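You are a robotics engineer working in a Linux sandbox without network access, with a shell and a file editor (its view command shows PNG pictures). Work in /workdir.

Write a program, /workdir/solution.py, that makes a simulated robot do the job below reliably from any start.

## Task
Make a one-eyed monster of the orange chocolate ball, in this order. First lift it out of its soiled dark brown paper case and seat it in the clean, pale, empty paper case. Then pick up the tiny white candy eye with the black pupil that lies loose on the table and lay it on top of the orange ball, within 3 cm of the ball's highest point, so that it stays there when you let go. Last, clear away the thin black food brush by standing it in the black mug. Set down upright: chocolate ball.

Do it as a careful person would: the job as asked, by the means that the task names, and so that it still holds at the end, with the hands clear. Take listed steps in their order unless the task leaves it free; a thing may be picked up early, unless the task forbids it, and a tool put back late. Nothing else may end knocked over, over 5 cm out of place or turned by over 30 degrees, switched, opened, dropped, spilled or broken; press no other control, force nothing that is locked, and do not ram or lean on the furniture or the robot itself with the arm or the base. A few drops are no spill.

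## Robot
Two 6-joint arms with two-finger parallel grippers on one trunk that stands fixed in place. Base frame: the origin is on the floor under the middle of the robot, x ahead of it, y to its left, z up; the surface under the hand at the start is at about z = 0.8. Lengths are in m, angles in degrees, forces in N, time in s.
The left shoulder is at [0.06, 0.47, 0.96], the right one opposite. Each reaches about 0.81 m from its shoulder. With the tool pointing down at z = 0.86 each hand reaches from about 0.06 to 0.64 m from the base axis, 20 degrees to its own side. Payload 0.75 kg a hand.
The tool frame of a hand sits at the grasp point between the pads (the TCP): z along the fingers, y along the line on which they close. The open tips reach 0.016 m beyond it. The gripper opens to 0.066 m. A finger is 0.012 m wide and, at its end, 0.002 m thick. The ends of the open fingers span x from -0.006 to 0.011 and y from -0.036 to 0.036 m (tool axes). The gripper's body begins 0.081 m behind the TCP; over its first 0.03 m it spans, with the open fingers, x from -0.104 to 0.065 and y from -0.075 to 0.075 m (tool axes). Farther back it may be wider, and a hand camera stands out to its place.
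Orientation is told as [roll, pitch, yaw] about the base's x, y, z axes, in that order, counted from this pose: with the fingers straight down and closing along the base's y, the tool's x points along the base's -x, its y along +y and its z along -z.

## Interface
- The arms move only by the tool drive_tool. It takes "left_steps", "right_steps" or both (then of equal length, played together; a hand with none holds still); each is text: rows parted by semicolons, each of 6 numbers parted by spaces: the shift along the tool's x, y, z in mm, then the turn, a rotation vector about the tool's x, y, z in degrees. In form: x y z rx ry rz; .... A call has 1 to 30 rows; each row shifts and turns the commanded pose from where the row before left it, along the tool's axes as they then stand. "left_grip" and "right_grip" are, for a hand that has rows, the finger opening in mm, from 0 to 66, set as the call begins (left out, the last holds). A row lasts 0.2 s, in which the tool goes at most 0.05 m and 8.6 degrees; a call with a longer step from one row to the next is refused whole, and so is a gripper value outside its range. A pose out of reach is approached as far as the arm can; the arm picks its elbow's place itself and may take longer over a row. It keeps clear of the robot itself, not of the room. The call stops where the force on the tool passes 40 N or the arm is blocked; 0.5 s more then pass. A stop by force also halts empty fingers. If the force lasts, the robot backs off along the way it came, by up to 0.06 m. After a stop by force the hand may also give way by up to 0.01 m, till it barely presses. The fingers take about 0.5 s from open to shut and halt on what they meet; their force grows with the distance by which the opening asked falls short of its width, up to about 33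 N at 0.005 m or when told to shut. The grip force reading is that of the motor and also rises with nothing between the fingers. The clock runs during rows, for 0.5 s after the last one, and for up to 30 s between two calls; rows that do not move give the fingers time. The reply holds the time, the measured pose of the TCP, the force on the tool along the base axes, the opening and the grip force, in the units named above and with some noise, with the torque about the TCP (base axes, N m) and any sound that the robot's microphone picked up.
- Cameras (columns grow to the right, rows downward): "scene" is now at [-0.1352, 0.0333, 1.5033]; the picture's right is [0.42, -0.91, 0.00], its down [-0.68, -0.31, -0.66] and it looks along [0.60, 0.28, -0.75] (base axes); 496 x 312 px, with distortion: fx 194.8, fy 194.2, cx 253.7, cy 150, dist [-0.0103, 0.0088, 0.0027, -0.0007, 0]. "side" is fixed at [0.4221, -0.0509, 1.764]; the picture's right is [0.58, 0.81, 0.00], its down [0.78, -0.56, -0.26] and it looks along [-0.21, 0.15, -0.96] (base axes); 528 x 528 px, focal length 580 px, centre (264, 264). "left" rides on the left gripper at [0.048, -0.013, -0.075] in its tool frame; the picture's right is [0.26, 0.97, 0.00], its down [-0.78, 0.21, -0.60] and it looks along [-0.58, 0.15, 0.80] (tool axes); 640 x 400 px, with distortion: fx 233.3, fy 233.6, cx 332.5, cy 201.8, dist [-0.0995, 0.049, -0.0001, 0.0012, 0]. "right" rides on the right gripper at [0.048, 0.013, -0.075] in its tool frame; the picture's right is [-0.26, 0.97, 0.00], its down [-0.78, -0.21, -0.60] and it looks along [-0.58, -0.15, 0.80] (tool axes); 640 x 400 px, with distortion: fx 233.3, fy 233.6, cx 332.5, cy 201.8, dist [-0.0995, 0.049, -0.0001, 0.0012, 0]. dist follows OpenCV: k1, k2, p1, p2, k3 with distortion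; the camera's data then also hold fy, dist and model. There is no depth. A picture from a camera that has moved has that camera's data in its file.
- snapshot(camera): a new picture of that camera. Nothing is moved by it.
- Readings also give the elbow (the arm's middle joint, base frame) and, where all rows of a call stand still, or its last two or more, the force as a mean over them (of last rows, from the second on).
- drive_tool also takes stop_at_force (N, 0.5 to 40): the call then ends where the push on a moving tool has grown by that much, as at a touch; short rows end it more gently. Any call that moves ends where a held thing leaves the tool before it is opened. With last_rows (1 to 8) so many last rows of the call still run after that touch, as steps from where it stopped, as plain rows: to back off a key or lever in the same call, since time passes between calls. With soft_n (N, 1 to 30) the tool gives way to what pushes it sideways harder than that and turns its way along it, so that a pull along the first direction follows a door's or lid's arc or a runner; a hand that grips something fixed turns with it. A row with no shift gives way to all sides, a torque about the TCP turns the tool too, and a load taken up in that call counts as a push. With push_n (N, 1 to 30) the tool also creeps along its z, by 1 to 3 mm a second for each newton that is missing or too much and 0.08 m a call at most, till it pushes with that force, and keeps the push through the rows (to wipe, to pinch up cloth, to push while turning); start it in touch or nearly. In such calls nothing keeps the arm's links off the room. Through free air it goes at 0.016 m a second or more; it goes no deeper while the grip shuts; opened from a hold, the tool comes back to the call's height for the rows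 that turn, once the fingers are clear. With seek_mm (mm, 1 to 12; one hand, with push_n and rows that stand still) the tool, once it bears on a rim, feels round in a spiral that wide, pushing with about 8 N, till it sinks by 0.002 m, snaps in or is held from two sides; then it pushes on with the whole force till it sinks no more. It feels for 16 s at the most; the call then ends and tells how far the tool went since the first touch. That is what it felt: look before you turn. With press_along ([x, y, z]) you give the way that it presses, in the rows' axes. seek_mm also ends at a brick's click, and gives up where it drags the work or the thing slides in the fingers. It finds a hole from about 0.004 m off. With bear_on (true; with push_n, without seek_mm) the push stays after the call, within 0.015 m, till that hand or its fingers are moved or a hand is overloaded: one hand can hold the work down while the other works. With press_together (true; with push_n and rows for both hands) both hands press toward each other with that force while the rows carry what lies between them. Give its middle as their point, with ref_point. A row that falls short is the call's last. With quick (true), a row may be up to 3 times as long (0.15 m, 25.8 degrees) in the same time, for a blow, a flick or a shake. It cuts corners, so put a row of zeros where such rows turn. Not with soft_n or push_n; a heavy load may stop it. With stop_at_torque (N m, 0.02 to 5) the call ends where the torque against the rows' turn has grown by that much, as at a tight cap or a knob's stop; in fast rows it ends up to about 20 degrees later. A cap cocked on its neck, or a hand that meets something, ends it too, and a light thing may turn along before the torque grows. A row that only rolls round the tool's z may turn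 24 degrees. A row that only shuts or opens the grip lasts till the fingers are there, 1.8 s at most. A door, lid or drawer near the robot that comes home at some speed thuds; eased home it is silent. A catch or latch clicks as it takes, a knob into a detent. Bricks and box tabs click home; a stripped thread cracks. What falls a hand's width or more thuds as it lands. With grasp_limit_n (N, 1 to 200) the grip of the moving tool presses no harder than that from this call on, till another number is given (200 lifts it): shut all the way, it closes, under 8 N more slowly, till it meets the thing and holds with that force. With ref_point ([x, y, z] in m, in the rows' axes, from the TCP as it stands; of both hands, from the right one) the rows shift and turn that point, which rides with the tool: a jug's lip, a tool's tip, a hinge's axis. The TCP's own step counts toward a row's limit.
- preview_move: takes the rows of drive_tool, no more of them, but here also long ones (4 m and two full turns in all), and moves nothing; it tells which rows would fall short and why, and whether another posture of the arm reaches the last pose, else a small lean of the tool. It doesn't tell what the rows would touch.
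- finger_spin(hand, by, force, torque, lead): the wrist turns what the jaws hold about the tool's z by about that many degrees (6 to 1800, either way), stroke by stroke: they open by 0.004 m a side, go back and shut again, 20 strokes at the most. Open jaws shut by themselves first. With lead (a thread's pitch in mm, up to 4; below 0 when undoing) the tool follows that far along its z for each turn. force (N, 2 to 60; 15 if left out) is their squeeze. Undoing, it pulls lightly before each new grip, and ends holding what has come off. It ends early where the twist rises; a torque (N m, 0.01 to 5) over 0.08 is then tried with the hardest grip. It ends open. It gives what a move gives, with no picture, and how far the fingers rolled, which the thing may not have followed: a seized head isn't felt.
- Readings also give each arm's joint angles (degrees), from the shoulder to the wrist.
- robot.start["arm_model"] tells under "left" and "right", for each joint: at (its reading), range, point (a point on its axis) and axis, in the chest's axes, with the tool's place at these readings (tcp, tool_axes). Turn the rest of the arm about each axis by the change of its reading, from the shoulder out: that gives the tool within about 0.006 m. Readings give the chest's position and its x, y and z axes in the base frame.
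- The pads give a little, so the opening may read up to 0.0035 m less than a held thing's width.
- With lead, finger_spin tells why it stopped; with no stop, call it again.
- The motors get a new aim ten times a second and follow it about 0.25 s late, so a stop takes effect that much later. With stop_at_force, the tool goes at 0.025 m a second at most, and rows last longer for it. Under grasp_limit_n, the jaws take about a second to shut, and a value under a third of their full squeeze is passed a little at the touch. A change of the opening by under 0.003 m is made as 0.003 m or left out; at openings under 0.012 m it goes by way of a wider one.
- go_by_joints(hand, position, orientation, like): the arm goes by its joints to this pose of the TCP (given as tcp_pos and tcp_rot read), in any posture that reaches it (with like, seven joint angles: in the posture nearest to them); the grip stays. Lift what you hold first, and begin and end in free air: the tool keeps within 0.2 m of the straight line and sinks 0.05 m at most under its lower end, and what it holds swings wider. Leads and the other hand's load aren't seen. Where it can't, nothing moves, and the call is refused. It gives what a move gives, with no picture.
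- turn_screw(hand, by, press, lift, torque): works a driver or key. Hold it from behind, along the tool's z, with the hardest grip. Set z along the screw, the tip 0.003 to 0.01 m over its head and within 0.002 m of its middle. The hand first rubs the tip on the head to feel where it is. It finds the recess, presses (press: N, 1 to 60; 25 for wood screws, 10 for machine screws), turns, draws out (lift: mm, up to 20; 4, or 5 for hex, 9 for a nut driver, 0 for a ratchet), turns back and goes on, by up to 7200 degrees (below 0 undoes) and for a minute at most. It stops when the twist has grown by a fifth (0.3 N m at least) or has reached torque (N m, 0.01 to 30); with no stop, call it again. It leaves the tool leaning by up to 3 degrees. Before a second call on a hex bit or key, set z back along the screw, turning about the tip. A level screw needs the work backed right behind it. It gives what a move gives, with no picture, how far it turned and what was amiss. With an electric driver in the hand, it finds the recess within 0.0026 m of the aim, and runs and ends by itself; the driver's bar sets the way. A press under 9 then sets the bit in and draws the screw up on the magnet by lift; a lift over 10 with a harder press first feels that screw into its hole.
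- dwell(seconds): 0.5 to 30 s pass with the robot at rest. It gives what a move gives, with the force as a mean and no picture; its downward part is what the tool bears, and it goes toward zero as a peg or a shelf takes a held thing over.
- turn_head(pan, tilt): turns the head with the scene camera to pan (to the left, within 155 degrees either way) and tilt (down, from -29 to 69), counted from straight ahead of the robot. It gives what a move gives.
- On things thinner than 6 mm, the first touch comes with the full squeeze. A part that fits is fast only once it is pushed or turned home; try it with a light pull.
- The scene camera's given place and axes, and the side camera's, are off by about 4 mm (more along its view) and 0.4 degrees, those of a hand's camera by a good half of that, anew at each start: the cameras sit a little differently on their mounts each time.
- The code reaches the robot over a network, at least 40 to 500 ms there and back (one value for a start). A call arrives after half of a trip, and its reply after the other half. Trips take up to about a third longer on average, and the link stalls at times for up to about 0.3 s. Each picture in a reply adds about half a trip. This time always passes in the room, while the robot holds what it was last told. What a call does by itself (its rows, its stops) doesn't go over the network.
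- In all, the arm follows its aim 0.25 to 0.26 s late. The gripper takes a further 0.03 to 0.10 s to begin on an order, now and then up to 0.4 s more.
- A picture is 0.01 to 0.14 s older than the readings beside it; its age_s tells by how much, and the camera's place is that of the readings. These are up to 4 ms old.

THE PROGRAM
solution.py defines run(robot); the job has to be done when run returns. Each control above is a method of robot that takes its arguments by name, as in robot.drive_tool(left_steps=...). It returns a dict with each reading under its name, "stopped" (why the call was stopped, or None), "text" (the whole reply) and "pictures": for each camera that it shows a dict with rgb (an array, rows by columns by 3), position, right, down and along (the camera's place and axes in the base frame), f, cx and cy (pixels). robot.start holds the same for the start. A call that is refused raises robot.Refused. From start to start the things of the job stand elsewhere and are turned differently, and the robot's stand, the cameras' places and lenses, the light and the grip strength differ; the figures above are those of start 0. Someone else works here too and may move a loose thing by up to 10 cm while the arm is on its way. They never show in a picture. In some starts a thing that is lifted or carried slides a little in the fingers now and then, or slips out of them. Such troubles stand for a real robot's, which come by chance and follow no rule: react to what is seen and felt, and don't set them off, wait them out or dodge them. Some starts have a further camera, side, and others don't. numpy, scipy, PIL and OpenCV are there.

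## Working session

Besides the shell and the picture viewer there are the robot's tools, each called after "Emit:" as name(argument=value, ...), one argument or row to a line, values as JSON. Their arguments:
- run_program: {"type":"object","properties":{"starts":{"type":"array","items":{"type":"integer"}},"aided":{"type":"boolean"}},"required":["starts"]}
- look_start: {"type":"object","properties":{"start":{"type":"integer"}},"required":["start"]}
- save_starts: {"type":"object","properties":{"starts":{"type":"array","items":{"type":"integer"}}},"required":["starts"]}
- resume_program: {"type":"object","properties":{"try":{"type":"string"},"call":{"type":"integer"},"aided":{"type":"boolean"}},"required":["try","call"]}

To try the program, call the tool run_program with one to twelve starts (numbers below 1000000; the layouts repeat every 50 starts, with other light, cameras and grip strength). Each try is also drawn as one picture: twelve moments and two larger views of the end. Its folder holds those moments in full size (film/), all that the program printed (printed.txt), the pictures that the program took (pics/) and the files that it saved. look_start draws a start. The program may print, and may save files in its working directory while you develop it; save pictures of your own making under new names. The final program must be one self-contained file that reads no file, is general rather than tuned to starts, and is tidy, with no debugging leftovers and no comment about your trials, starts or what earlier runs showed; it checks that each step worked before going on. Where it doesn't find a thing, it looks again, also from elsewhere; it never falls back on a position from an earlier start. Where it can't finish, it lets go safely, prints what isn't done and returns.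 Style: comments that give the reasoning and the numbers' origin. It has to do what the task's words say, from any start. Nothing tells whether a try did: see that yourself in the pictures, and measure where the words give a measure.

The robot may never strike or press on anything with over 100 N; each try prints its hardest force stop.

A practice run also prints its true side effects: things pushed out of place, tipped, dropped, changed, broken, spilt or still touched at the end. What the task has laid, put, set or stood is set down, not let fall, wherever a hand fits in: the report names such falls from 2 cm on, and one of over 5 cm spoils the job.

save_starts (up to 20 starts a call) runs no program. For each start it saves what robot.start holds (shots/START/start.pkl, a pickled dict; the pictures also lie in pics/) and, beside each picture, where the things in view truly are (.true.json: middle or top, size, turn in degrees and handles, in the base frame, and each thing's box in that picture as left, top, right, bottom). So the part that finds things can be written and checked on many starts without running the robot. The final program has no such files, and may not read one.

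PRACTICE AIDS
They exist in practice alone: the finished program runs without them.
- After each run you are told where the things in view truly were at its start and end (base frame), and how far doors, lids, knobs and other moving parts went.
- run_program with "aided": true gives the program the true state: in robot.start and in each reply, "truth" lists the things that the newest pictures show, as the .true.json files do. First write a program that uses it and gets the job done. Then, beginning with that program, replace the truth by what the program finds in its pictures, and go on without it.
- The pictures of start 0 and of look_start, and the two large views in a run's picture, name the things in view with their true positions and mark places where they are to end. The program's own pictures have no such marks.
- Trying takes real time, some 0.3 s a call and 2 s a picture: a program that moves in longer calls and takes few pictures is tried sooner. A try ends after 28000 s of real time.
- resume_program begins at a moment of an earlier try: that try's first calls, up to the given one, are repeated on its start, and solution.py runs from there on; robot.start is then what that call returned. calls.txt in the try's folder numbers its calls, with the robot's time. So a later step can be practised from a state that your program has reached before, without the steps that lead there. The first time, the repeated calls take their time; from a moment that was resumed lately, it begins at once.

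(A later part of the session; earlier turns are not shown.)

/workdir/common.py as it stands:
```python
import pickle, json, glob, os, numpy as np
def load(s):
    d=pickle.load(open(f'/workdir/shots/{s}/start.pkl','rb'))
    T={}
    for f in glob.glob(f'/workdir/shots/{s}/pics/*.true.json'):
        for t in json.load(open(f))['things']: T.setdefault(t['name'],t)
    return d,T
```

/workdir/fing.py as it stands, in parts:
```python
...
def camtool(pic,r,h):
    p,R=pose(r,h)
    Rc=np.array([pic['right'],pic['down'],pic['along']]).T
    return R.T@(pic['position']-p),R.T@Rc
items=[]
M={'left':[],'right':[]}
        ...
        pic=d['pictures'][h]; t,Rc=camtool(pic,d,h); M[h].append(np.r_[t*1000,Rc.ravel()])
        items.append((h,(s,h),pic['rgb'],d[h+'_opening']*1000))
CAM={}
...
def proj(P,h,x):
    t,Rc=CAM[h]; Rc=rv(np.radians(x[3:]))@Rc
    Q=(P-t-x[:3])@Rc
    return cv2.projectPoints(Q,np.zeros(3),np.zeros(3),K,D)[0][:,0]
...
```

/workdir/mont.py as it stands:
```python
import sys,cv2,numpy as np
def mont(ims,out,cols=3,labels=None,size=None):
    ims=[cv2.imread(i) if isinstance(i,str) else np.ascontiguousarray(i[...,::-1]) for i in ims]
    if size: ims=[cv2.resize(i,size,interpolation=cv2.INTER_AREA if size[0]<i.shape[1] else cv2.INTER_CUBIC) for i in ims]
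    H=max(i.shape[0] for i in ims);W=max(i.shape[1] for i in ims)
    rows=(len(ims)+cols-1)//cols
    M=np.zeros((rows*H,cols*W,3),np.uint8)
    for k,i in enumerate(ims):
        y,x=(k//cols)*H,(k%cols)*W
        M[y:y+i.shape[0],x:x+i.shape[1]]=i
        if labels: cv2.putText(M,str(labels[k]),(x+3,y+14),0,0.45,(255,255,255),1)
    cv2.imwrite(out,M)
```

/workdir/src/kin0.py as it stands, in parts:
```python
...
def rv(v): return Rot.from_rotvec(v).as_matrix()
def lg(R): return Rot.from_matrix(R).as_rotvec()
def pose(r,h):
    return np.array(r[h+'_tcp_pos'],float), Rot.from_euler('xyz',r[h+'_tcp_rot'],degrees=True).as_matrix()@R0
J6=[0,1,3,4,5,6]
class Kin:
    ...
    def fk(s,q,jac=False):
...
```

View /workdir/pics/a.png

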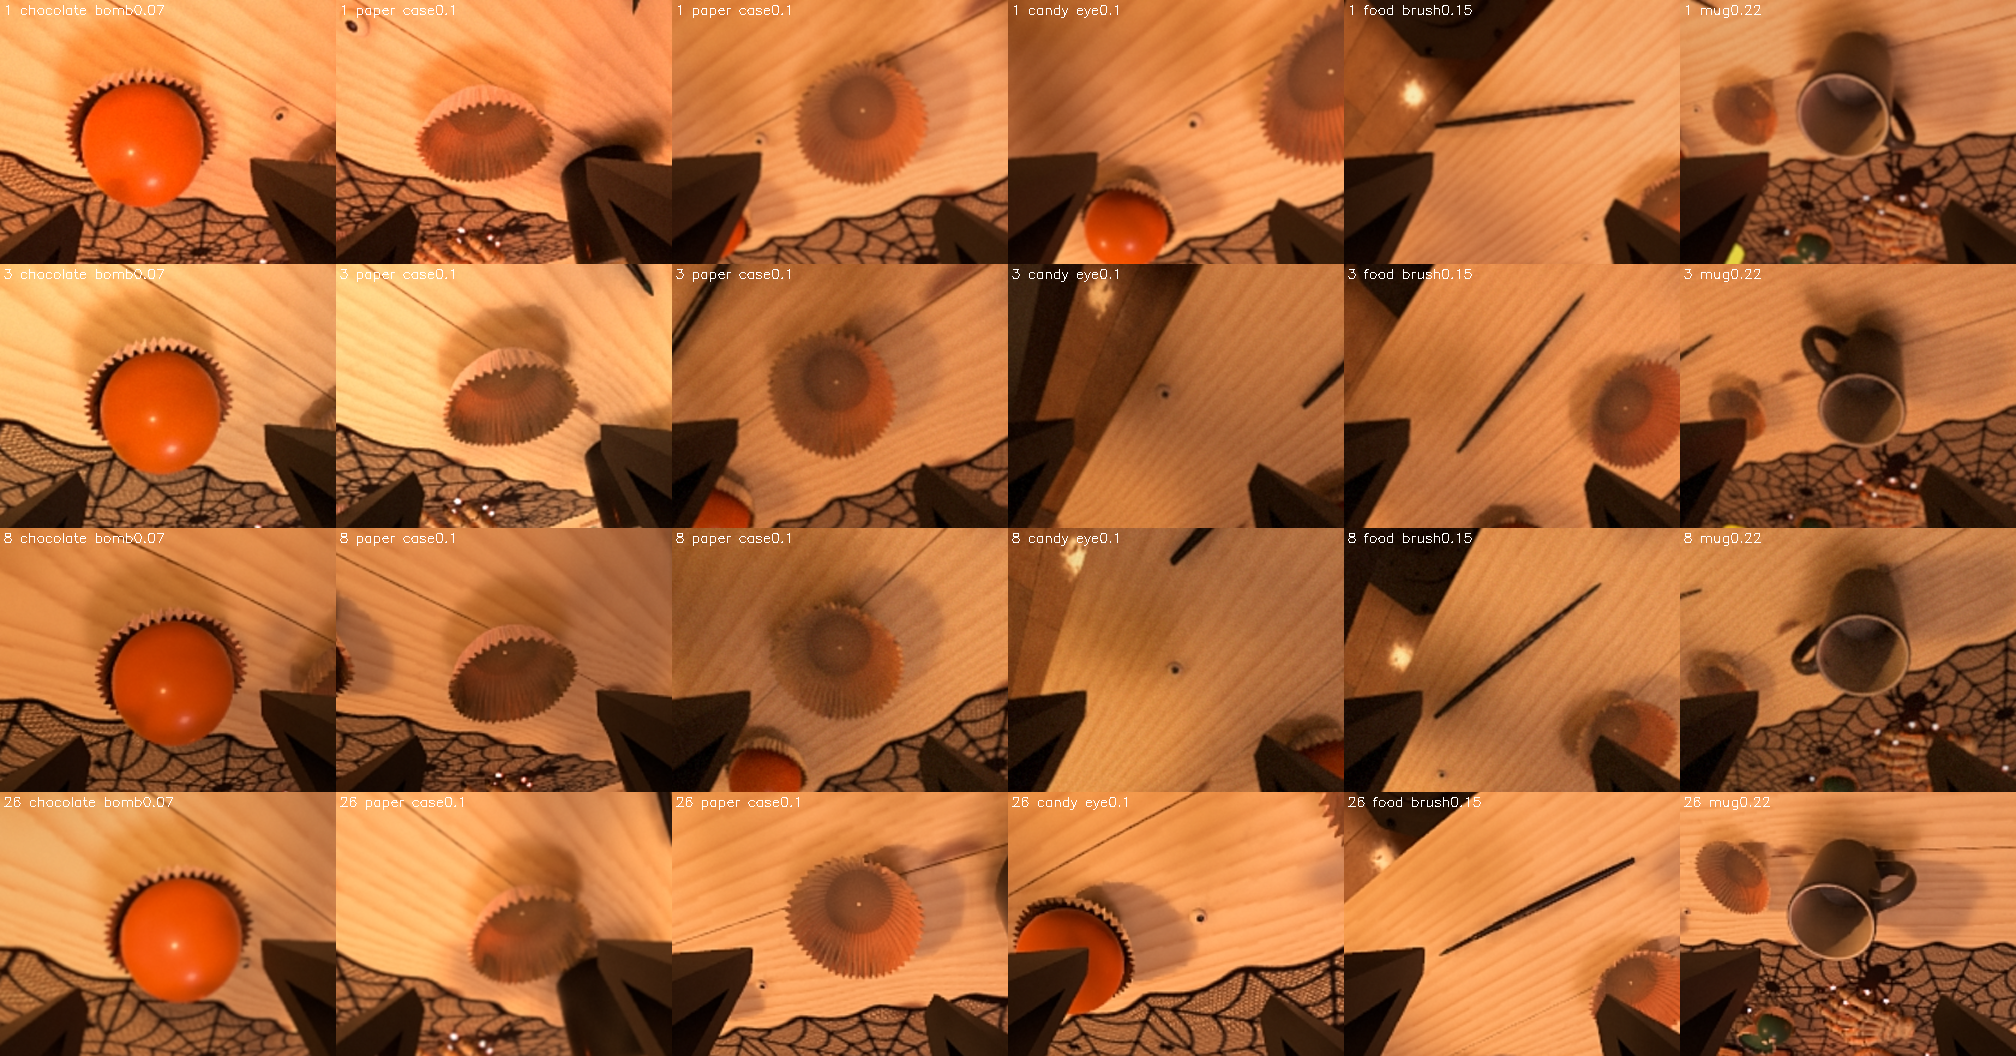

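View /workdir/pics/b.png

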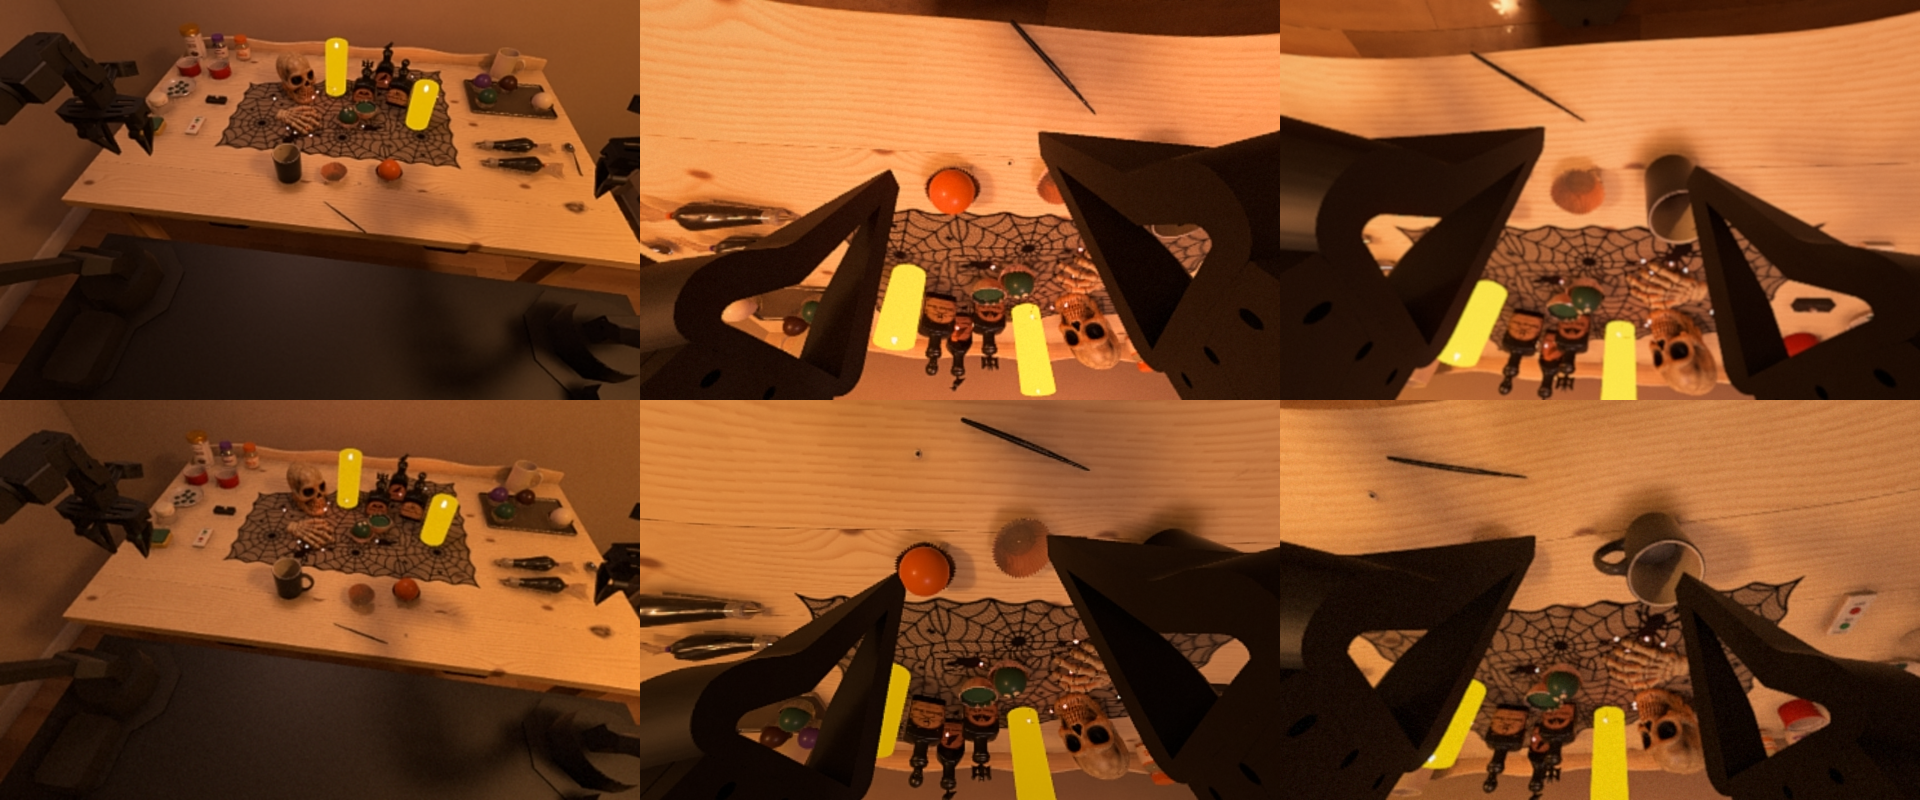

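```bash
cd /workdir; cat > fing2.py <<'E'
from fing import *
for s in [1,3,8,26]:
    L=pickle.load(open(f'runs/005_start{s}/log.pkl','rb'))
    for l in L:
        if l['kind']=='snap' and l['tag'][0]=='g' and l['tag']!='g8': items.append((l['h'],(s,l['h']),l['pic']['rgb'],l['r'][l['h']+'_opening']*1000))
    print(s,[np.round(camtool(l['pic'],l['r'],l['h'])[0]*1000,1).tolist() for l in L if l['kind']=='snap' and l['cam']=='right'][::4])
for h in CAM: CAM[h]=(np.array([47.8,12.8 if h=='right' else -12.8,-75.3]),CAM[h][1])
def edges(m,op,side):
    xn,zn,xf,zf,sb,cx,cy,oy,y0,by=m
    y=side*(op/2+y0)
    A=(np.array([xn,y,zn]),np.array([xf,y,zf]))
    B=(np.array([xf,y,zf]),np.array([xf-sb*30,y+side*by*30,zf-30]))
    C=(np.array([xn,y+side*oy,zn]),np.array([xn+cx*20,y+side*(oy+cy*20),zn-20]))
    return [A,B,C]
def pts(m,op):
    out=[]
    for side in (-1,1):
        for (a,b),ts in zip(edges(m,op,side),[np.linspace(.3,.7,4),np.linspace(.15,.9,10),np.linspace(.2,.9,10)]):
            for t in ts: out.append((a+(b-a)*t,a+(b-a)*(t+0.01)))
    return np.array(out)
def measure(img,h,x,m,op,W):
    P=pts(m,op); u=proj(P[:,0],h,x); u2=proj(P[:,1],h,x); 
    cin=proj(np.array([[6,np.sign(p[1])*(op/2+1.5),6] for p in P[:,0]]),h,x)
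    t=u2-u; n=np.c_[-t[:,1],t[:,0]]; n/=np.linalg.norm(n,axis=1)[:,None]
    n*=np.sign(((u-cin)*n).sum(1))[:,None]
    s=np.arange(-W-3,W+3.01,0.25)
    g=img[...,0].astype(float)
    pr=map_coordinates(g,[u[:,1,None]+n[:,1,None]*s,u[:,0,None]+n[:,0,None]*s],order=1)
    o=[];ok=[]
    for p in pr:
        d=p[16:]-p[:-16]; d=d*(p[:-16]<75); k=np.argmax(d)+8
        lo=p[max(0,k-12):k-7].mean();hi=p[k+8:k+13].mean()
        seg=np.clip((p[k-8:k+9]-lo)/(hi-lo+1e-6),0,1)
        o.append(s[k]+2.125-seg.sum()*0.25); ok.append(hi-lo>90)
    return u+n*np.array(o)[:,None],n,np.array(ok)
m=np.array([10.3,17.5,0,17.5,0.17,0.2,0.3,0,0,0]); NM=len(m)
keys=sorted(set(i[1] for i in items)); X={k:np.zeros(6) for k in keys}
sig=np.array([2,2,2,.2,.2,.2])
for it,W in enumerate([14,8,5,3,3,3,3,3,3,3]):
    obs=[measure(im,h,X[k],m,op,W) for h,k,im,op in items]
    def res1(x,k,m):
        r=[x/sig*0.3]
        for (h,kk,im,op),(u,n,ok) in zip(items,obs):
            if kk==k: r.append((((proj(pts(m,op)[:,0],h,x)-u)*n).sum(1))[ok])
        return np.concatenate(r)
    for k in keys: X[k]=least_squares(res1,X[k],args=(k,m),loss='soft_l1',f_scale=0.3).x
    if it>=1:
        Hs=np.zeros((NM,NM));gs=np.zeros(NM)
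        for k in keys:
            f=lambda v:res1(v[:6],k,v[6:]); v=np.r_[X[k],m]; r=f(v)
            J=np.array([(f(v+1e-4*e)-r)/1e-4 for e in np.eye(6+NM)]).T
            w=1/(1+(r/0.4)**2); w[:6]=1
            H=J.T@(J*w[:,None]);g=J.T@(r*w)
            Hi=np.linalg.inv(H[:6,:6]); Hs+=H[6:,6:]-H[6:,:6]@Hi@H[:6,6:]; gs+=g[6:]-H[6:,:6]@Hi@g[:6]
        m=m-np.linalg.solve(Hs,gs)
        for k in keys: X[k]=least_squares(res1,X[k],args=(k,m),loss='soft_l1',f_scale=0.3).x
print(it,np.round(m,3).tolist(),np.median(np.abs(np.concatenate([res1(X[k],k,m)[6:] for k in keys]))))
for h in M:
    a=np.array([X[k] for k in keys if k[1]==h]); print(h,a.mean(0),a.std(0), [np.corrcoef(a[:,i],np.array(M[h])[:,i])[0,1].round(2) for i in range(3)])
for h in M:
    R=[np.where(ok,((proj(pts(m,op)[:,0],h,X[k])-u)*n).sum(1),np.nan) for (hh,k,im,op),(u,n,ok) in zip(items,obs) if hh==h and op>60]
    print(np.nanmedian(R,0))
print([(k,X[k].round(1).tolist()) for k in keys if k[0] in (0,1,3,8,26)])
pickle.dump((m,X,CAM),open('fingfit.pkl','wb'))
E
python3 fing2.py
```

```text
left [47.773, -12.6912, -75.9491, 0.256, -0.7757, -0.5769, 0.9667, 0.2054, 0.1529, -0.0001, -0.5968, 0.8024] 0.35422488642923466 0.0010162035000495485
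right [47.8423, 12.8281, -74.6668, -0.256, -0.7757, -0.5769, 0.9667, -0.2055, -0.1527, -0.0001, -0.5967, 0.8024] 0.8534722632838452 0.0010015871028629679
1 [[47.7, 13.9, -74.6], [47.6, 14.1, -74.4], [47.0, 13.7, -74.2], [46.8, 13.6, -74.1]]
3 [[46.7, 12.0, -75.0], [46.6, 11.5, -74.8], [47.9, 11.2, -74.7], [48.0, 11.4, -74.9]]
8 [[48.8, 13.2, -74.5], [48.8, 13.3, -74.3], [48.2, 13.6, -75.0], [47.8, 14.1, -74.8]]
26 [[48.8, 12.5, -74.3], [48.7, 12.2, -74.3], [49.1, 12.8, -74.9], [48.7, 13.2, -75.0]]
9 [8.375, 16.489, -1.338, 16.492, 0.354, 0.208, 0.406, 2.178, 0.154, 0.095] 0.10454627906080005
left [ 0.43  0.63 -0.46 -0.09  0.   -0.03] [1.88 1.57 2.56 0.17 0.09 0.16] [np.float64(0.3), np.float64(0.14), np.float64(-0.22)]
right [-0.42  0.1   0.46  0.01 -0.01  0.04] [1.69 1.33 2.39 0.12 0.1  0.11] [np.float64(0.03), np.float64(0.1), np.float64(0.03)]
[ 0.07  0.09  0.04  0.02 -0.02 -0.   -0.01 -0.05 -0.03 -0.04 -0.06 -0.   -0.11 -0.09 -0.03 -0.07 -0.07 -0.06  0.01  0.02  0.01  0.01 -0.    0.    0.01 -0.   -0.   -0.    0.01  0.06  0.    0.11  0.
  0.02  0.03  0.01  0.03  0.    0.05  0.02 -0.   -0.01 -0.02 -0.02 -0.01  0.02 -0.02 -0.  ]
[ 0.    0.01 -0.01  0.01  0.04  0.04  0.02  0.04  0.03 -0.05 -0.01  0.02 -0.04  0.01  0.05  0.06 -0.01 -0.01 -0.02 -0.03 -0.   -0.01  0.02  0.01  0.12  0.05  0.07  0.03 -0.04 -0.03 -0.04 -0.06 -0.01
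 -0.01 -0.07 -0.05 -0.11 -0.06  0.   -0.07 -0.09 -0.01 -0.01 -0.03 -0.01 -0.06  0.01  0.03]
[((0, 'left'), [0.5, 0.5, -3.4, 0.0, -0.0, -0.2]), ((0, 'right'), [-2.1, 0.8, -1.8, -0.1, 0.2, -0.0]), ((1, 'left'), [-2.1, -1.8, -0.1, -0.0, -0.1, 0.1]), ((1, 'right'), [-0.9, 3.0, 1.1, 0.3, 0.0, -0.0]), ((3, 'left'), [-0.1, 4.9, 0.5, -0.5, 0.1, 0.1]), ((3, 'right'), [-0.2, -0.8, 3.9, -0.2, -0.0, -0.0]), ((8, 'left'), [2.3, 1.4, -1.0, -0.1, 0.2, -0.0]), ((8, 'right'), [0.7, -0.6, 0.8, -0.3, 0.3, -0.0]), ((26, 'left'), [-0.7, 0.7, -0.0, 0.0, 0.2, -0.2]), ((26, 'right'), [-3.6, -0.7, 0.8, 0.0, 0.1, 0.2])]
```

```bash
cd /workdir; cat > vis0.py <<'E'
import pickle,sys
sys.path.insert(0,'src')
from kin0 import *
from scipy.optimize import least_squares
from scipy.ndimage import map_coordinates
np.set_printoptions(precision=2,suppress=True,linewidth=200)
m_,XF,CAM=pickle.load(open('fingfit.pkl','rb'))
class View:
    def __init__(s,pic,c=None,R=None):
        s.rgb=pic['rgb'].astype(np.float32)
        s.c=np.array(pic['position']) if c is None else c
        s.R=np.array([pic['right'],pic['down'],pic['along']]).T if R is None else R
        s.K=np.array([[pic['f'],0,pic['cx']],[0,pic.get('fy',pic['f']),pic['cy']],[0,0,1]]); s.D=np.array(pic.get('dist',np.zeros(5)),float)
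    def proj(s,P):
        Q=(np.asarray(P)-s.c)@s.R; x=Q[...,0]/Q[...,2];y=Q[...,1]/Q[...,2]; r=x*x+y*y
        k1,k2,p1,p2,k3=s.D; g=1+r*(k1+r*(k2+r*k3))
        return np.stack([s.K[0,0]*(x*g+2*p1*x*y+p2*(r+2*x*x))+s.K[0,2],s.K[1,1]*(y*g+p1*(r+2*y*y)+2*p2*x*y)+s.K[1,2]],-1)
    def rays(s,uv):
        n=cv2.undistortPointsIter(np.asarray(uv,float).reshape(-1,1,2),s.K,s.D,None,None,(3,30,1e-6))[:,0]
        d=np.c_[n,np.ones(len(n))]@s.R.T
        return d/np.linalg.norm(d,axis=1)[:,None]
def handview(l,start):
    h=l['cam'];p,R=pose(l['r'],h); x=XF[(start,h)]
    return View(l['pic'],p+R@(CAM[h][0]+x[:3])/1000,R@rv(np.radians(x[3:]))@CAM[h][1])
def samp(im,uv): return map_coordinates(im,[uv[...,1],uv[...,0]],order=1,mode='nearest')
def fit_ball(v,rad=0.032):
    R,G,B=np.moveaxis(cv2.GaussianBlur(v.rgb,(0,0),0.7),-1,0)
    F=R-G-B
    M=((G<0.47*R)&(B<0.16*R)&(R>90)).astype(np.uint8)
    M=cv2.morphologyEx(M,cv2.MORPH_CLOSE,np.ones((5,5)))
    dt=cv2.distanceTransform(M,cv2.DIST_L2,5)
    y,x=np.unravel_index(dt.argmax(),dt.shape)
    if dt.max()<6: return None
    n,lab=cv2.connectedComponents(M); ys,xs=np.nonzero(lab==lab[y,x])
    d=v.rays(np.c_[xs,ys]); a=d.mean(0); a/=np.linalg.norm(a); al=np.sqrt(2*np.mean(np.arccos(np.clip(d@a,-1,1))**2))
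    for W in [0.3,0.12,0.06]:
        e1=np.cross(a,[0.3,.5,.1]);e1/=np.linalg.norm(e1);e2=np.cross(a,e1)
        ph=np.linspace(0,2*np.pi,120,endpoint=False); w=max(W*al,3.5/233)
        t=al+np.arange(-w,w,0.25/233)
        dirs=np.cos(t)[None,:,None]*a+np.sin(t)[None,:,None]*(np.cos(ph)[:,None,None]*e1+np.sin(ph)[:,None,None]*e2)
        pr=samp(F,v.proj(v.c+dirs)); g=pr[:,:-8]-pr[:,8:]; k=g.argmax(1); st=g.max(1)
        D=dirs[np.arange(120),k+4]; ok=st>0.3*np.percentile(st,75)
        def res(x): 
            aa=x/np.linalg.norm(x); return (np.arccos(D[ok]@aa)-np.arcsin(rad/np.linalg.norm(x)))*233
        x=least_squares(res,a*rad/np.sin(al),loss='cauchy',f_scale=0.5).x
        a=x/np.linalg.norm(x);al=np.arcsin(rad/np.linalg.norm(x))
    r=res(x)
    return v.c+x,(np.abs(r)<0.7).sum()/120,np.median(np.abs(r)),np.linalg.norm(x)
E
cat > t1.py <<'E'
from vis0 import *
for s in [1,3,8,26]:
    L=pickle.load(open(f'runs/005_start{s}/log.pkl','rb'))
    S=[l for l in L if l['kind']=='snap']
    T={t['name']:t for l in S for t in l['truth']}
    for i in [11,12,13,14,15,16,22,24]:
        v=handview(S[i],s); b=fit_ball(v)
        if b: print(s,S[i]['tag'],(b[0]-T['chocolate bomb']['centre'])*1000,np.round(b[1:],3))
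E
python3 t1.py
```

```text
1 survey [ -2.89  -4.5  -18.53] [0.76 0.25 0.35]
1 chocolate bomb0.15 [ 0.61 -5.52 -8.66] [0.67 0.28 0.23]
1 chocolate bomb0.1 [ 2.18 -6.6  -6.95] [0.69 0.5  0.19]
1 chocolate bomb0.1 [ 3.11 -9.02 -7.68] [0.71 0.49 0.2 ]
1 chocolate bomb0.07 [ 3.53 -7.58 -5.5 ] [0.79 0.29 0.16]
1 chocolate bomb0.18 [-0.91 -4.92 -9.84] [0.71 0.44 0.26]
1 candy eye0.17 [-210.72  -98.95  -21.88] [0.28 0.67 0.35]
1 candy eye0.2 [-199.74   -8.46   53.67] [0.14 0.79 0.24]
3 survey [ 12.2  -15.4   -9.34] [0.8  0.26 0.32]
3 chocolate bomb0.15 [  3.77  -4.15 -10.14] [0.76 0.34 0.23]
3 chocolate bomb0.1 [ 1.66 -3.02 -7.44] [0.68 0.3  0.19]
3 chocolate bomb0.1 [ 4.01 -3.46 -6.37] [0.65 0.47 0.2 ]
3 chocolate bomb0.07 [ 1.06 -1.71 -6.01] [0.59 0.52 0.16]
3 chocolate bomb0.18 [  5.05  -5.55 -11.85] [0.75 0.28 0.26]
3 candy eye0.17 [ 131.57  168.59 -144.04] [0.37 0.64 0.5 ]
3 candy eye0.2 [ 153.04  201.75 -144.15] [0.43 0.61 0.52]
8 survey [  7.91   3.63 -10.95] [0.85 0.25 0.32]
8 chocolate bomb0.15 [ 1.71  1.49 -3.87] [0.72 0.27 0.23]
8 chocolate bomb0.1 [ 1.28  0.13 -2.46] [0.71 0.27 0.19]
8 chocolate bomb0.1 [ 3.52  1.31 -2.65] [0.79 0.41 0.2 ]
8 chocolate bomb0.07 [ 0.48 -0.04 -1.11] [0.74 0.42 0.16]
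8 chocolate bomb0.18 [ 2.19  2.47 -5.61] [0.79 0.26 0.26]
8 candy eye0.17 [-5.74  5.43  2.39] [0.48 0.41 0.28]
8 candy eye0.2 [-6.61  5.96  4.03] [0.45 0.46 0.28]
26 survey [ 6.16 -2.44  7.49] [0.49 0.72 0.33]
26 chocolate bomb0.15 [ 4.82  7.43 -2.25] [0.79 0.31 0.23]
26 chocolate bomb0.1 [ 2.08  7.27 -0.8 ] [0.63 0.37 0.19]
26 chocolate bomb0.1 [1.52 7.34 0.95] [0.63 0.51 0.19]
26 chocolate bomb0.07 [ 0.24  7.58 -0.6 ] [0.63 0.48 0.16]
26 chocolate bomb0.18 [ 6.94  7.46 -2.72] [0.77 0.27 0.26]
26 candy eye0.17 [ -6.4    5.62 -11.26] [0.78 0.21 0.26]
26 candy eye0.2 [ -8.05   4.71 -11.63] [0.72 0.2  0.27]
```

```bash
cd /workdir; cat > t2.py <<'E'
from vis0 import *
from mont import *
ims=[]
for s in [1,3,8,26]:
    L=pickle.load(open(f'runs/005_start{s}/log.pkl','rb'))
    S=[l for l in L if l['kind']=='snap']
    v=handview(S[15],s); b=fit_ball(v); a=b[0]-v.c; d=np.linalg.norm(a); a/=d; al=np.arcsin(.032/d)
    e1=np.cross(a,[0,0,1]);e1/=np.linalg.norm(e1);e2=np.cross(e1,a)
    ph=np.linspace(0,2*np.pi,900); t=al+np.linspace(12,-12,120)/233
    dirs=np.cos(t)[:,None,None]*a+np.sin(t)[:,None,None]*(np.sin(ph)[None,:,None]*e1-np.cos(ph)[None,:,None]*e2)
    uv=v.proj(v.c+dirs)
    im=np.stack([samp(v.rgb[...,c],uv) for c in range(3)],-1)
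    F=np.clip(im[...,0]-im[...,1]-im[...,2]+60,0,255)
    im=np.hstack([im,np.stack([F]*3,-1)]).astype(np.uint8); im[60,::6]=(0,255,255)
    ims.append(im)
mont(ims,'pics/a.png',1)
E
python3 t2.py
```

```text
(no output)
```

View /workdir/pics/a.png

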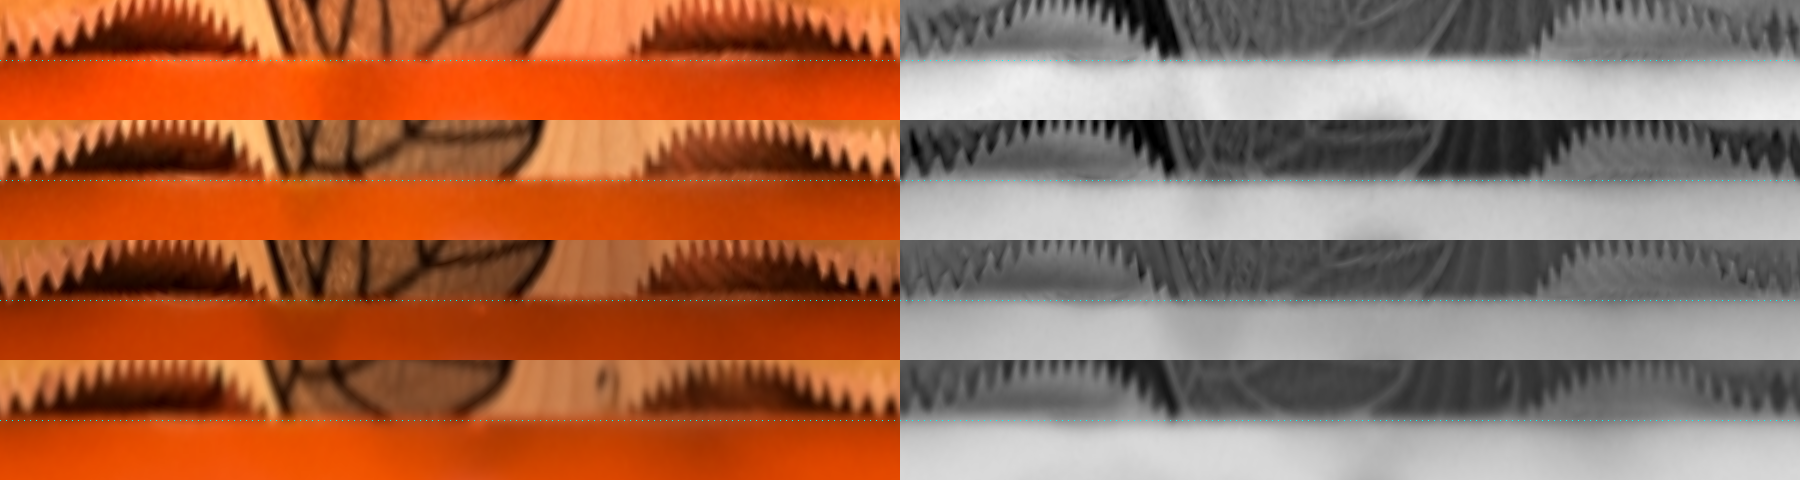

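```bash
cd /workdir; cat > tmap.py <<'E'
from vis0 import *
from common import load
import os
X0,X1,Y0,Y1,RES=0.19,0.75,-0.62,0.62,0.001
gx,gy=np.meshgrid(np.arange(X0,X1,RES),np.arange(Y0,Y1,RES),indexing='ij')
def shift(s):
    d,T=load(s%50); return np.r_[np.array(T['chocolate bomb']['centre'][:2])-[0.43,-0.09],0]
def ortho(v,sh,st=1,mask=None):
    P=np.stack([gx[::st,::st],gy[::st,::st],0*gx[::st,::st]+0.8],-1)+sh
    Q=(P-v.c)@v.R; uv=v.proj(P).astype(np.float32)
    g=np.log(v.rgb[...,1]+v.rgb[...,0]*.5+15)
    ok=(Q[...,2]>0.03)&(np.hypot(Q[...,0],Q[...,1])<1.7*Q[...,2])&(uv[...,0]>2)&(uv[...,1]>2)&(uv[...,0]<g.shape[1]-3)&(uv[...,1]<g.shape[0]-3)
    if mask is not None: ok&=cv2.remap(mask,uv[...,0],uv[...,1],cv2.INTER_NEAREST)>0
    return cv2.remap(g,uv[...,0],uv[...,1],cv2.INTER_LINEAR),ok
def band(g,ok,s1,s2):
    w=ok.astype(np.float32); f=lambda s:cv2.GaussianBlur(g*w,(0,0),s)/(cv2.GaussianBlur(w,(0,0),s)+1e-6)
    return (f(s1)-f(s2))*w
def align(v,sh,MAP,mask=None,scales=((6,16),(3,9),(1.5,5),(1,3))):
    for s1,s2 in scales:
        B=band(MAP,np.isfinite(MAP)&(MAP>0),s1,s2); st=2 if s1>1.2 else 1; B=B[::st,::st]
        Bx,By=np.gradient(B,RES*st)
        for it in range(7):
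            g,ok=ortho(v,sh,st,mask); A=band(g,ok,s1/st,s2/st)
            ok=cv2.erode(ok.astype(np.uint8),np.ones((int(2*s2/st)+1,)*2))>0
            ok&=MAP[::st,::st]>0
            P=np.stack([gx[::st,::st][ok],gy[::st,::st][ok],0*gx[::st,::st][ok]+0.8],-1)+sh-v.c
            dist=np.linalg.norm(P,axis=1)
            # local agreement as weight
            f=lambda a:cv2.GaussianBlur(a.astype(np.float32),(0,0),4*s2/st/2)
            ncc=f(A*B)/np.sqrt(f(A*A)*f(B*B)+1e-9); sc=f(A*A)+f(B*B)+2e-5
            w=(np.clip(ncc,0.05,1)**4/sc)[ok]/(1+(dist/0.3)**4)
            G=np.c_[Bx[ok],By[ok],np.zeros(ok.sum())]; G[:,2]=-(G[:,:2]*P[:,:2]).sum(1)/P[:,2]
            J=np.c_[G,np.cross(P,G)]; r=(A-B)[ok]
            H=J.T@(J*w[:,None]); x=np.linalg.solve(H+1e-6*np.trace(H[:3,:3])*np.diag([1,1,1,.03,.03,.03]),J.T@(w*r))*1.3
            v.c=v.c+x[:3]; v.R=rv(x[3:])@v.R
    return float(np.mean(ncc[ok][dist<0.35])) if (dist<0.35).any() else float(np.mean(ncc[ok]))
if __name__=='__main__':
    def build(V):
        O=[]
        for v,sh in V:
            g,ok=ortho(v,sh); ok&=cv2.erode((g>np.log(60)).astype(np.uint8)|(gx>0.5),np.ones((5,5)))>0
            g=g-np.median(g[ok&(gx<0.45)&(gx>0.25)])+5; O.append(np.where(ok,g,np.nan))
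        O=np.array(O,np.float32); m=np.nanmedian(O,0); m[np.isfinite(O).sum(0)<3]=0; return m
    V=[(View(load(s)[0]['pictures']['side']),shift(s)) for s in range(40)]
    MAP=build(V)
    for it in range(2):
        E=[]
        for v,sh in V:
            c,R=v.c.copy(),v.R.copy(); q=align(v,sh,MAP,scales=((3,9),(1.5,5))); E.append(q)
        print(np.round(E,2)); MAP=build([x for x,q in zip(V,E) if q>0.3])
    np.save('map.npy',MAP); cv2.imwrite('pics/a.png',np.clip(np.exp(MAP-5)*170,0,255))
E
time python3 tmap.py 2>&1 | grep -v -i warn
```

```text
  O=np.array(O,np.float32); m=np.nanmedian(O,0); m[np.isfinite(O).sum(0)<3]=0; return m
[0.35 0.5  0.4  0.29 0.38 0.49 0.51 0.59 0.38 0.55 0.35 0.49 0.49 0.53 0.45 0.45 0.53 0.51 0.46 0.45 0.35 0.43 0.42 0.56 0.43 0.42 0.44 0.52 0.5  0.43 0.41 0.45 0.47 0.43 0.45 0.44 0.47 0.4  0.5
 0.55]
[0.56 0.79 0.58 0.57 0.51 0.65 0.7  0.74 0.64 0.7  0.52 0.73 0.67 0.76 0.69 0.66 0.74 0.69 0.7  0.67 0.57 0.58 0.67 0.74 0.66 0.66 0.69 0.77 0.75 0.66 0.63 0.69 0.7  0.68 0.74 0.64 0.73 0.53 0.61
 0.72]
real	0m55.450s
user	1m30.265s
sys	0m2.637s
```

View /workdir/pics/a.png

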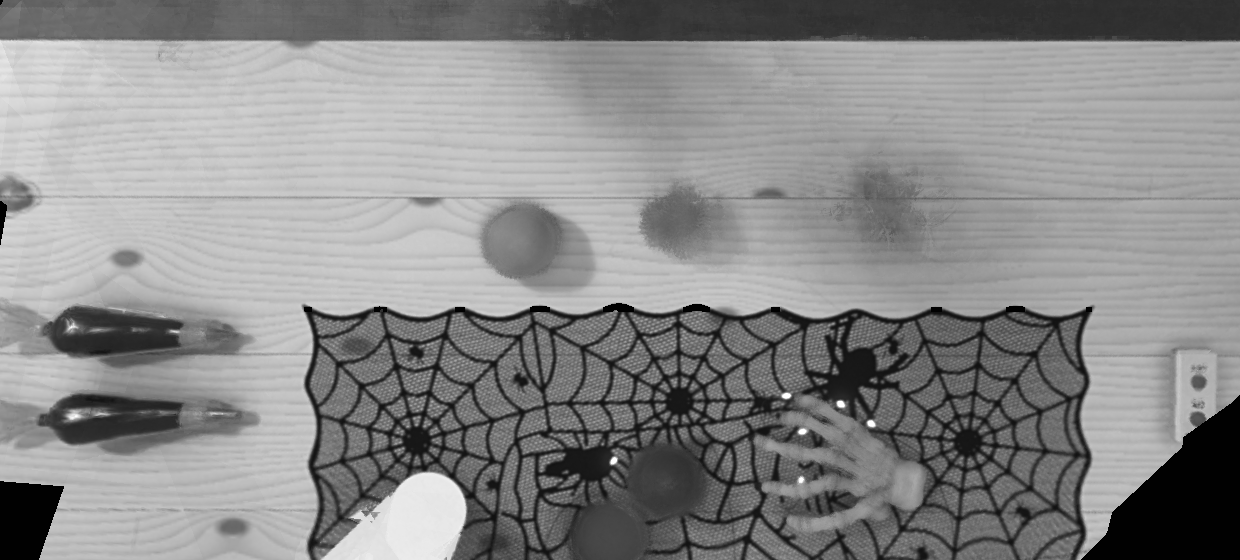

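```bash
cd /workdir; cat > t3.py <<'E'
from tmap import *
MAP=np.load('map.npy'); MAP[:38]=0
MAP[(np.hypot(gx-.43,gy+.09)<0.07)|(np.hypot(gx-.41,gy-.07)<0.05)]=0
def fmask(rgb):
    m=(rgb[...,0]<75).astype(np.uint8); m=cv2.morphologyEx(m,cv2.MORPH_OPEN,np.ones((9,9)))
    return 1-cv2.dilate(m,np.ones((9,9)))
def truepose(l,s):
    h=l['cam']; v=handview(l,s); c0,R0_=v.c.copy(),v.R.copy(); p,R=pose(l['r'],h)
    q=align(v,shift(s),MAP,fmask(l['pic']['rgb']),scales=((10,25),(6,16),(3,9),(1.5,5),(1,3)))
    dR=v.R@R0_.T; dp=v.c+dR@(p-c0)-p
    return v,dp,dR,q
if __name__=='__main__':
  out=[]
  for s in [1,3,8,26]:
    L=pickle.load(open(f'runs/005_start{s}/log.pkl','rb'))
    S=[l for l in L if l['kind']=='snap']
    T={t['name']:t for l in S for t in l['truth']}
    for i in range(11,29):
        l=S[i]; v,dp,dR,q=truepose(l,s); p,R=pose(l['r'],l['cam'])
        b=fit_ball(v) if i<17 else None
        out.append((s,l['cam'],l['r'],dp,dR,q))
        if s in(1,3): print(s,l['cam'][0],l['tag'][:12].ljust(12),'%.2f'%q,np.round(dp*1000,1),np.degrees(R.T@lg(dR)).round(1),((b[0]-T['chocolate bomb']['centre'])*1000).round(1) if b else '')
  pickle.dump(out,open('poses.pkl','wb'))
E
time python3 t3.py
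```

```text
1 r survey       0.76 [-0.5  4.9  1.8] [ 1.4 -3.1  1.4] [ 8.4 -4.  -7.7]
1 r chocolate bo 0.81 [-3.1  3.9  3.5] [ 1.7 -1.9 -0.7] [ 3.6 -1.9 -2.9]
1 r chocolate bo 0.79 [-3.6  4.3  3.1] [ 1.4 -1.9 -0.9] [ 2.8 -2.2 -2.1]
1 r chocolate bo 0.78 [-4.4  5.2  3.6] [ 1.2 -2.  -0.9] [ 3.1 -3.2 -1.3]
1 r chocolate bo 0.74 [-4.3  4.7  3. ] [ 1.3 -1.9 -1. ] [ 2.2 -2.6 -1.1]
1 r chocolate bo 0.82 [-2.7  3.6  3.5] [ 1.8 -1.9 -0.6] [ 4.  -1.8 -3.7]
1 r paper case0. 0.76 [-7.2  5.2  3.9] [ 0.9 -1.8 -1. ] 
1 r paper case0. 0.73 [-7.9  5.8  3.5] [ 0.9 -1.8 -1.1] 
1 l survey       0.72 [-2.3 -5.2  3.7] [ 2.5  0.4 -1.9] 
1 l paper case0. 0.69 [-0.6 -3.6  3.8] [ 2.2 -1.2 -2.7] 
1 l paper case0. 0.76 [-0.2 -3.   3. ] [ 2.  -1.2 -3.1] 
1 l candy eye0.1 0.83 [-0.7 -3.8  3.6] [ 2.2 -1.2 -2.6] 
1 l candy eye0.1 0.76 [-0.5 -3.6  3.2] [ 2.1 -1.2 -2.9] 
1 l candy eye0.2 0.82 [-1.1 -4.2  4.1] [ 2.3 -1.2 -2.4] 
1 l food brush0. 0.73 [-2.4 -5.1  3. ] [ 2.6 -1.1 -2.1] 
1 l food brush0. 0.73 [-2.3 -5.3  3.3] [ 2.5 -1.2 -1.6] 
1 l mug0.22      0.53 [-0.5 -3.2  4.1] [ 2.1 -1.1 -2.8] 
1 l mug0.22      0.75 [0.  1.3 4.5] [ 0.1 -1.2 -3.9] 
3 r survey       0.77 [-1.5  0.5  3.2] [-3.1 -0.  -0.6] [ 7.3 -3.5 -9. ]
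3 r chocolate bo 0.81 [-0.3 -2.5  4. ] [-1.5 -2.   1.2] [ 3.9 -0.8 -3.9]
3 r chocolate bo 0.81 [ 0.4 -3.   3.9] [-1.1 -1.9  1.4] [ 2.7 -1.9 -2. ]
3 r chocolate bo 0.75 [-0.2 -2.6  4.1] [-1.4 -1.7  1.4] [ 3.4 -2.5 -2.1]
3 r chocolate bo 0.77 [ 0.7 -3.3  3.9] [-1.2 -1.9  1.4] [ 2.3 -2.3 -1.1]
3 r chocolate bo 0.80 [-1.  -2.1  4. ] [-1.5 -2.   1. ] [ 4.6 -0.2 -5.3]
3 r paper case0. 0.78 [ 1.  -3.9  5.4] [-0.8 -2.   1.4] 
3 r paper case0. 0.76 [ 1.8 -3.9  5.8] [-0.7 -1.9  1.5] 
3 l survey       0.71 [ 0.9 -0.7  1.8] [ 1.5  1.5 -1. ] 
3 l paper case0. 0.73 [1.9 0.1 0.5] [ 1.8  0.5 -1.8] 
3 l paper case0. 0.71 [2.7 1.2 0.2] [ 1.5  0.5 -2.1] 
3 l candy eye0.1 0.73 [ 2.1 -0.5 -1.5] [ 1.6  0.6 -1.5] 
3 l candy eye0.1 0.77 [ 2.8  0.3 -2. ] [ 1.5  0.6 -1.9] 
3 l candy eye0.2 0.72 [ 1.6 -0.3 -1.3] [ 1.7  0.5 -1.4] 
3 l food brush0. 0.73 [ 2.1 -0.7  0.6] [ 2.1  0.7 -1. ] 
3 l food brush0. 0.68 [ 2.2 -1.1  0.9] [ 2.1  0.7 -0.6] 
3 l mug0.22      0.73 [-0.2 -1.5  1.6] [ 1.8  0.4 -1.7] 
3 l mug0.22      0.75 [0.6 0.2 0.4] [ 0.5  0.2 -2.4] /workdir/tmap.py:10: RuntimeWarning: overflow encountered in cast
  Q=(P-v.c)@v.R; uv=v.proj(P).astype(np.float32)

real	2m39.623s
user	3m24.084s
sys	0m9.929s
```

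```bash
cd /workdir; cat > t4.py <<'E'
from vis0 import *
from common import load
O=pickle.load(open('poses.pkl','rb'))
for s in [1,3,8,26]:
  for h in ['right','left']:
    k=Kin(load(s)[0],h); A=[];b=[]
    for ss,hh,r,dp,dR,q in O:
        if ss!=s or hh!=h or q<0.55: continue
        qm=np.radians(np.array(r[h+'_joint angles'])[J6]); p,R,J=k.fk(qm,True)
        A.append(np.c_[J*np.radians(1)*np.array([1000]*3+[57.3]*3)[:,None],np.r_[R,np.zeros((3,3))]]); b.append(np.r_[dp*1000,np.degrees(lg(dR))])
    A=np.array(A);b=np.array(b);w=np.array([1,1,1,4,4,4.])
    for n in (6,9):
        AA=(A[...,:n]*w[:,None]).reshape(-1,n); x=np.linalg.solve(AA.T@AA+np.diag([.25]*6+[.02]*3)[:n,:n],AA.T@(b*w).ravel())
        print(s,h,len(b),x.round(1),'res',(b-A[...,:n]@x).std(0).round(2),'mean' ,b.mean(0).round(1) if n==6 else '')
E
python3 t4.py
```

```text
1 right 8 [ 1.5 -1.   1.4 -3.  -2.2  2.6] res [0.21 0.87 0.92 0.04 0.05 0.04] mean [-4.2  4.7  3.2  0.1 -2.5 -0. ]
1 right 8 [ 1.3 -0.2  0.5 -2.9 -2.1  2.4  3.   1.2 -2.8] res [0.18 0.3  0.32 0.05 0.04 0.05] mean 
1 left 9 [-0.5 -0.4  0.1  2.5 -0.9  1.3] res [0.45 0.75 0.72 0.09 0.07 0.04] mean [-1.1 -3.6  3.6 -2.6  1.3  2.1]
1 left 9 [-0.5  0.   0.   2.5 -1.2  1.3  0.9  0.5 -3.4] res [0.3  0.34 0.41 0.09 0.08 0.04] mean 
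3 right 8 [-0.9 -1.5  1.9  2.4 -2.3 -1.3] res [0.63 0.17 0.75 0.05 0.06 0.05] mean [ 0.1 -2.6  4.3  2.6  0.1 -0.5]
3 right 8 [-0.6 -1.   1.3  2.3 -2.3 -1.   1.8 -1.9 -2. ] res [0.49 0.26 0.39 0.04 0.1  0.07] mean 
3 left 10 [-0.9  0.5 -0.8  2.1  0.8 -0.1] res [0.52 0.78 1.04 0.14 0.08 0.06] mean [ 1.7 -0.3  0.1 -0.7  2.   1.1]
3 left 10 [-0.8  0.4 -0.3  2.1  0.4  0.1 -1.6  1.  -2. ] res [0.35 0.26 1.07 0.12 0.08 0.06] mean 
8 right 8 [-0.1 -0.3  0.3 -0.4 -0.2  3.2] res [0.43 0.18 0.52 0.09 0.06 0.05] mean [ 0.7 -2.2  0.8  0.8  0.5 -2.9]
8 right 8 [-0.2 -0.2  0.  -0.4 -0.   3.1  1.3  0.3 -0.2] res [0.44 0.13 0.42 0.09 0.05 0.05] mean 
8 left 9 [ 0.5  0.8 -1.1 -1.2  0.2 -2. ] res [0.96 1.17 0.66 0.09 0.08 0.05] mean [ 1.1 -3.6 -0.8  0.8 -1.3 -2.5]
8 left 9 [ 0.5  0.5 -0.  -1.2 -0.5 -2.1 -2.4 -0.3 -3.3] res [0.83 0.39 0.87 0.08 0.08 0.06] mean 
26 right 8 [-1.8 -0.3  0.1  2.9  1.5 -3.1] res [1.36 0.26 0.41 0.18 0.2  0.18] mean [  4.5 -10.1   0.1   0.1   2.1   0.5]
26 right 8 [-0.8  0.4  0.5  2.5  0.4 -2.  -2.5 -8.5 -7.5] res [0.4  0.4  0.63 0.09 0.06 0.1 ] mean 
26 left 7 [ 0.5 -0.4  0.3  0.3 -1.7  6.9] res [0.98 0.73 1.76 0.11 0.1  0.05] mean [-1.  -6.3  3.4 -3.1 -0.1  6. ]
26 left 7 [ 0.4  0.4 -0.2  0.3 -2.1  6.8  3.1 -0.6 -4.5] res [0.81 0.74 0.68 0.09 0.09 0.05] mean 
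```

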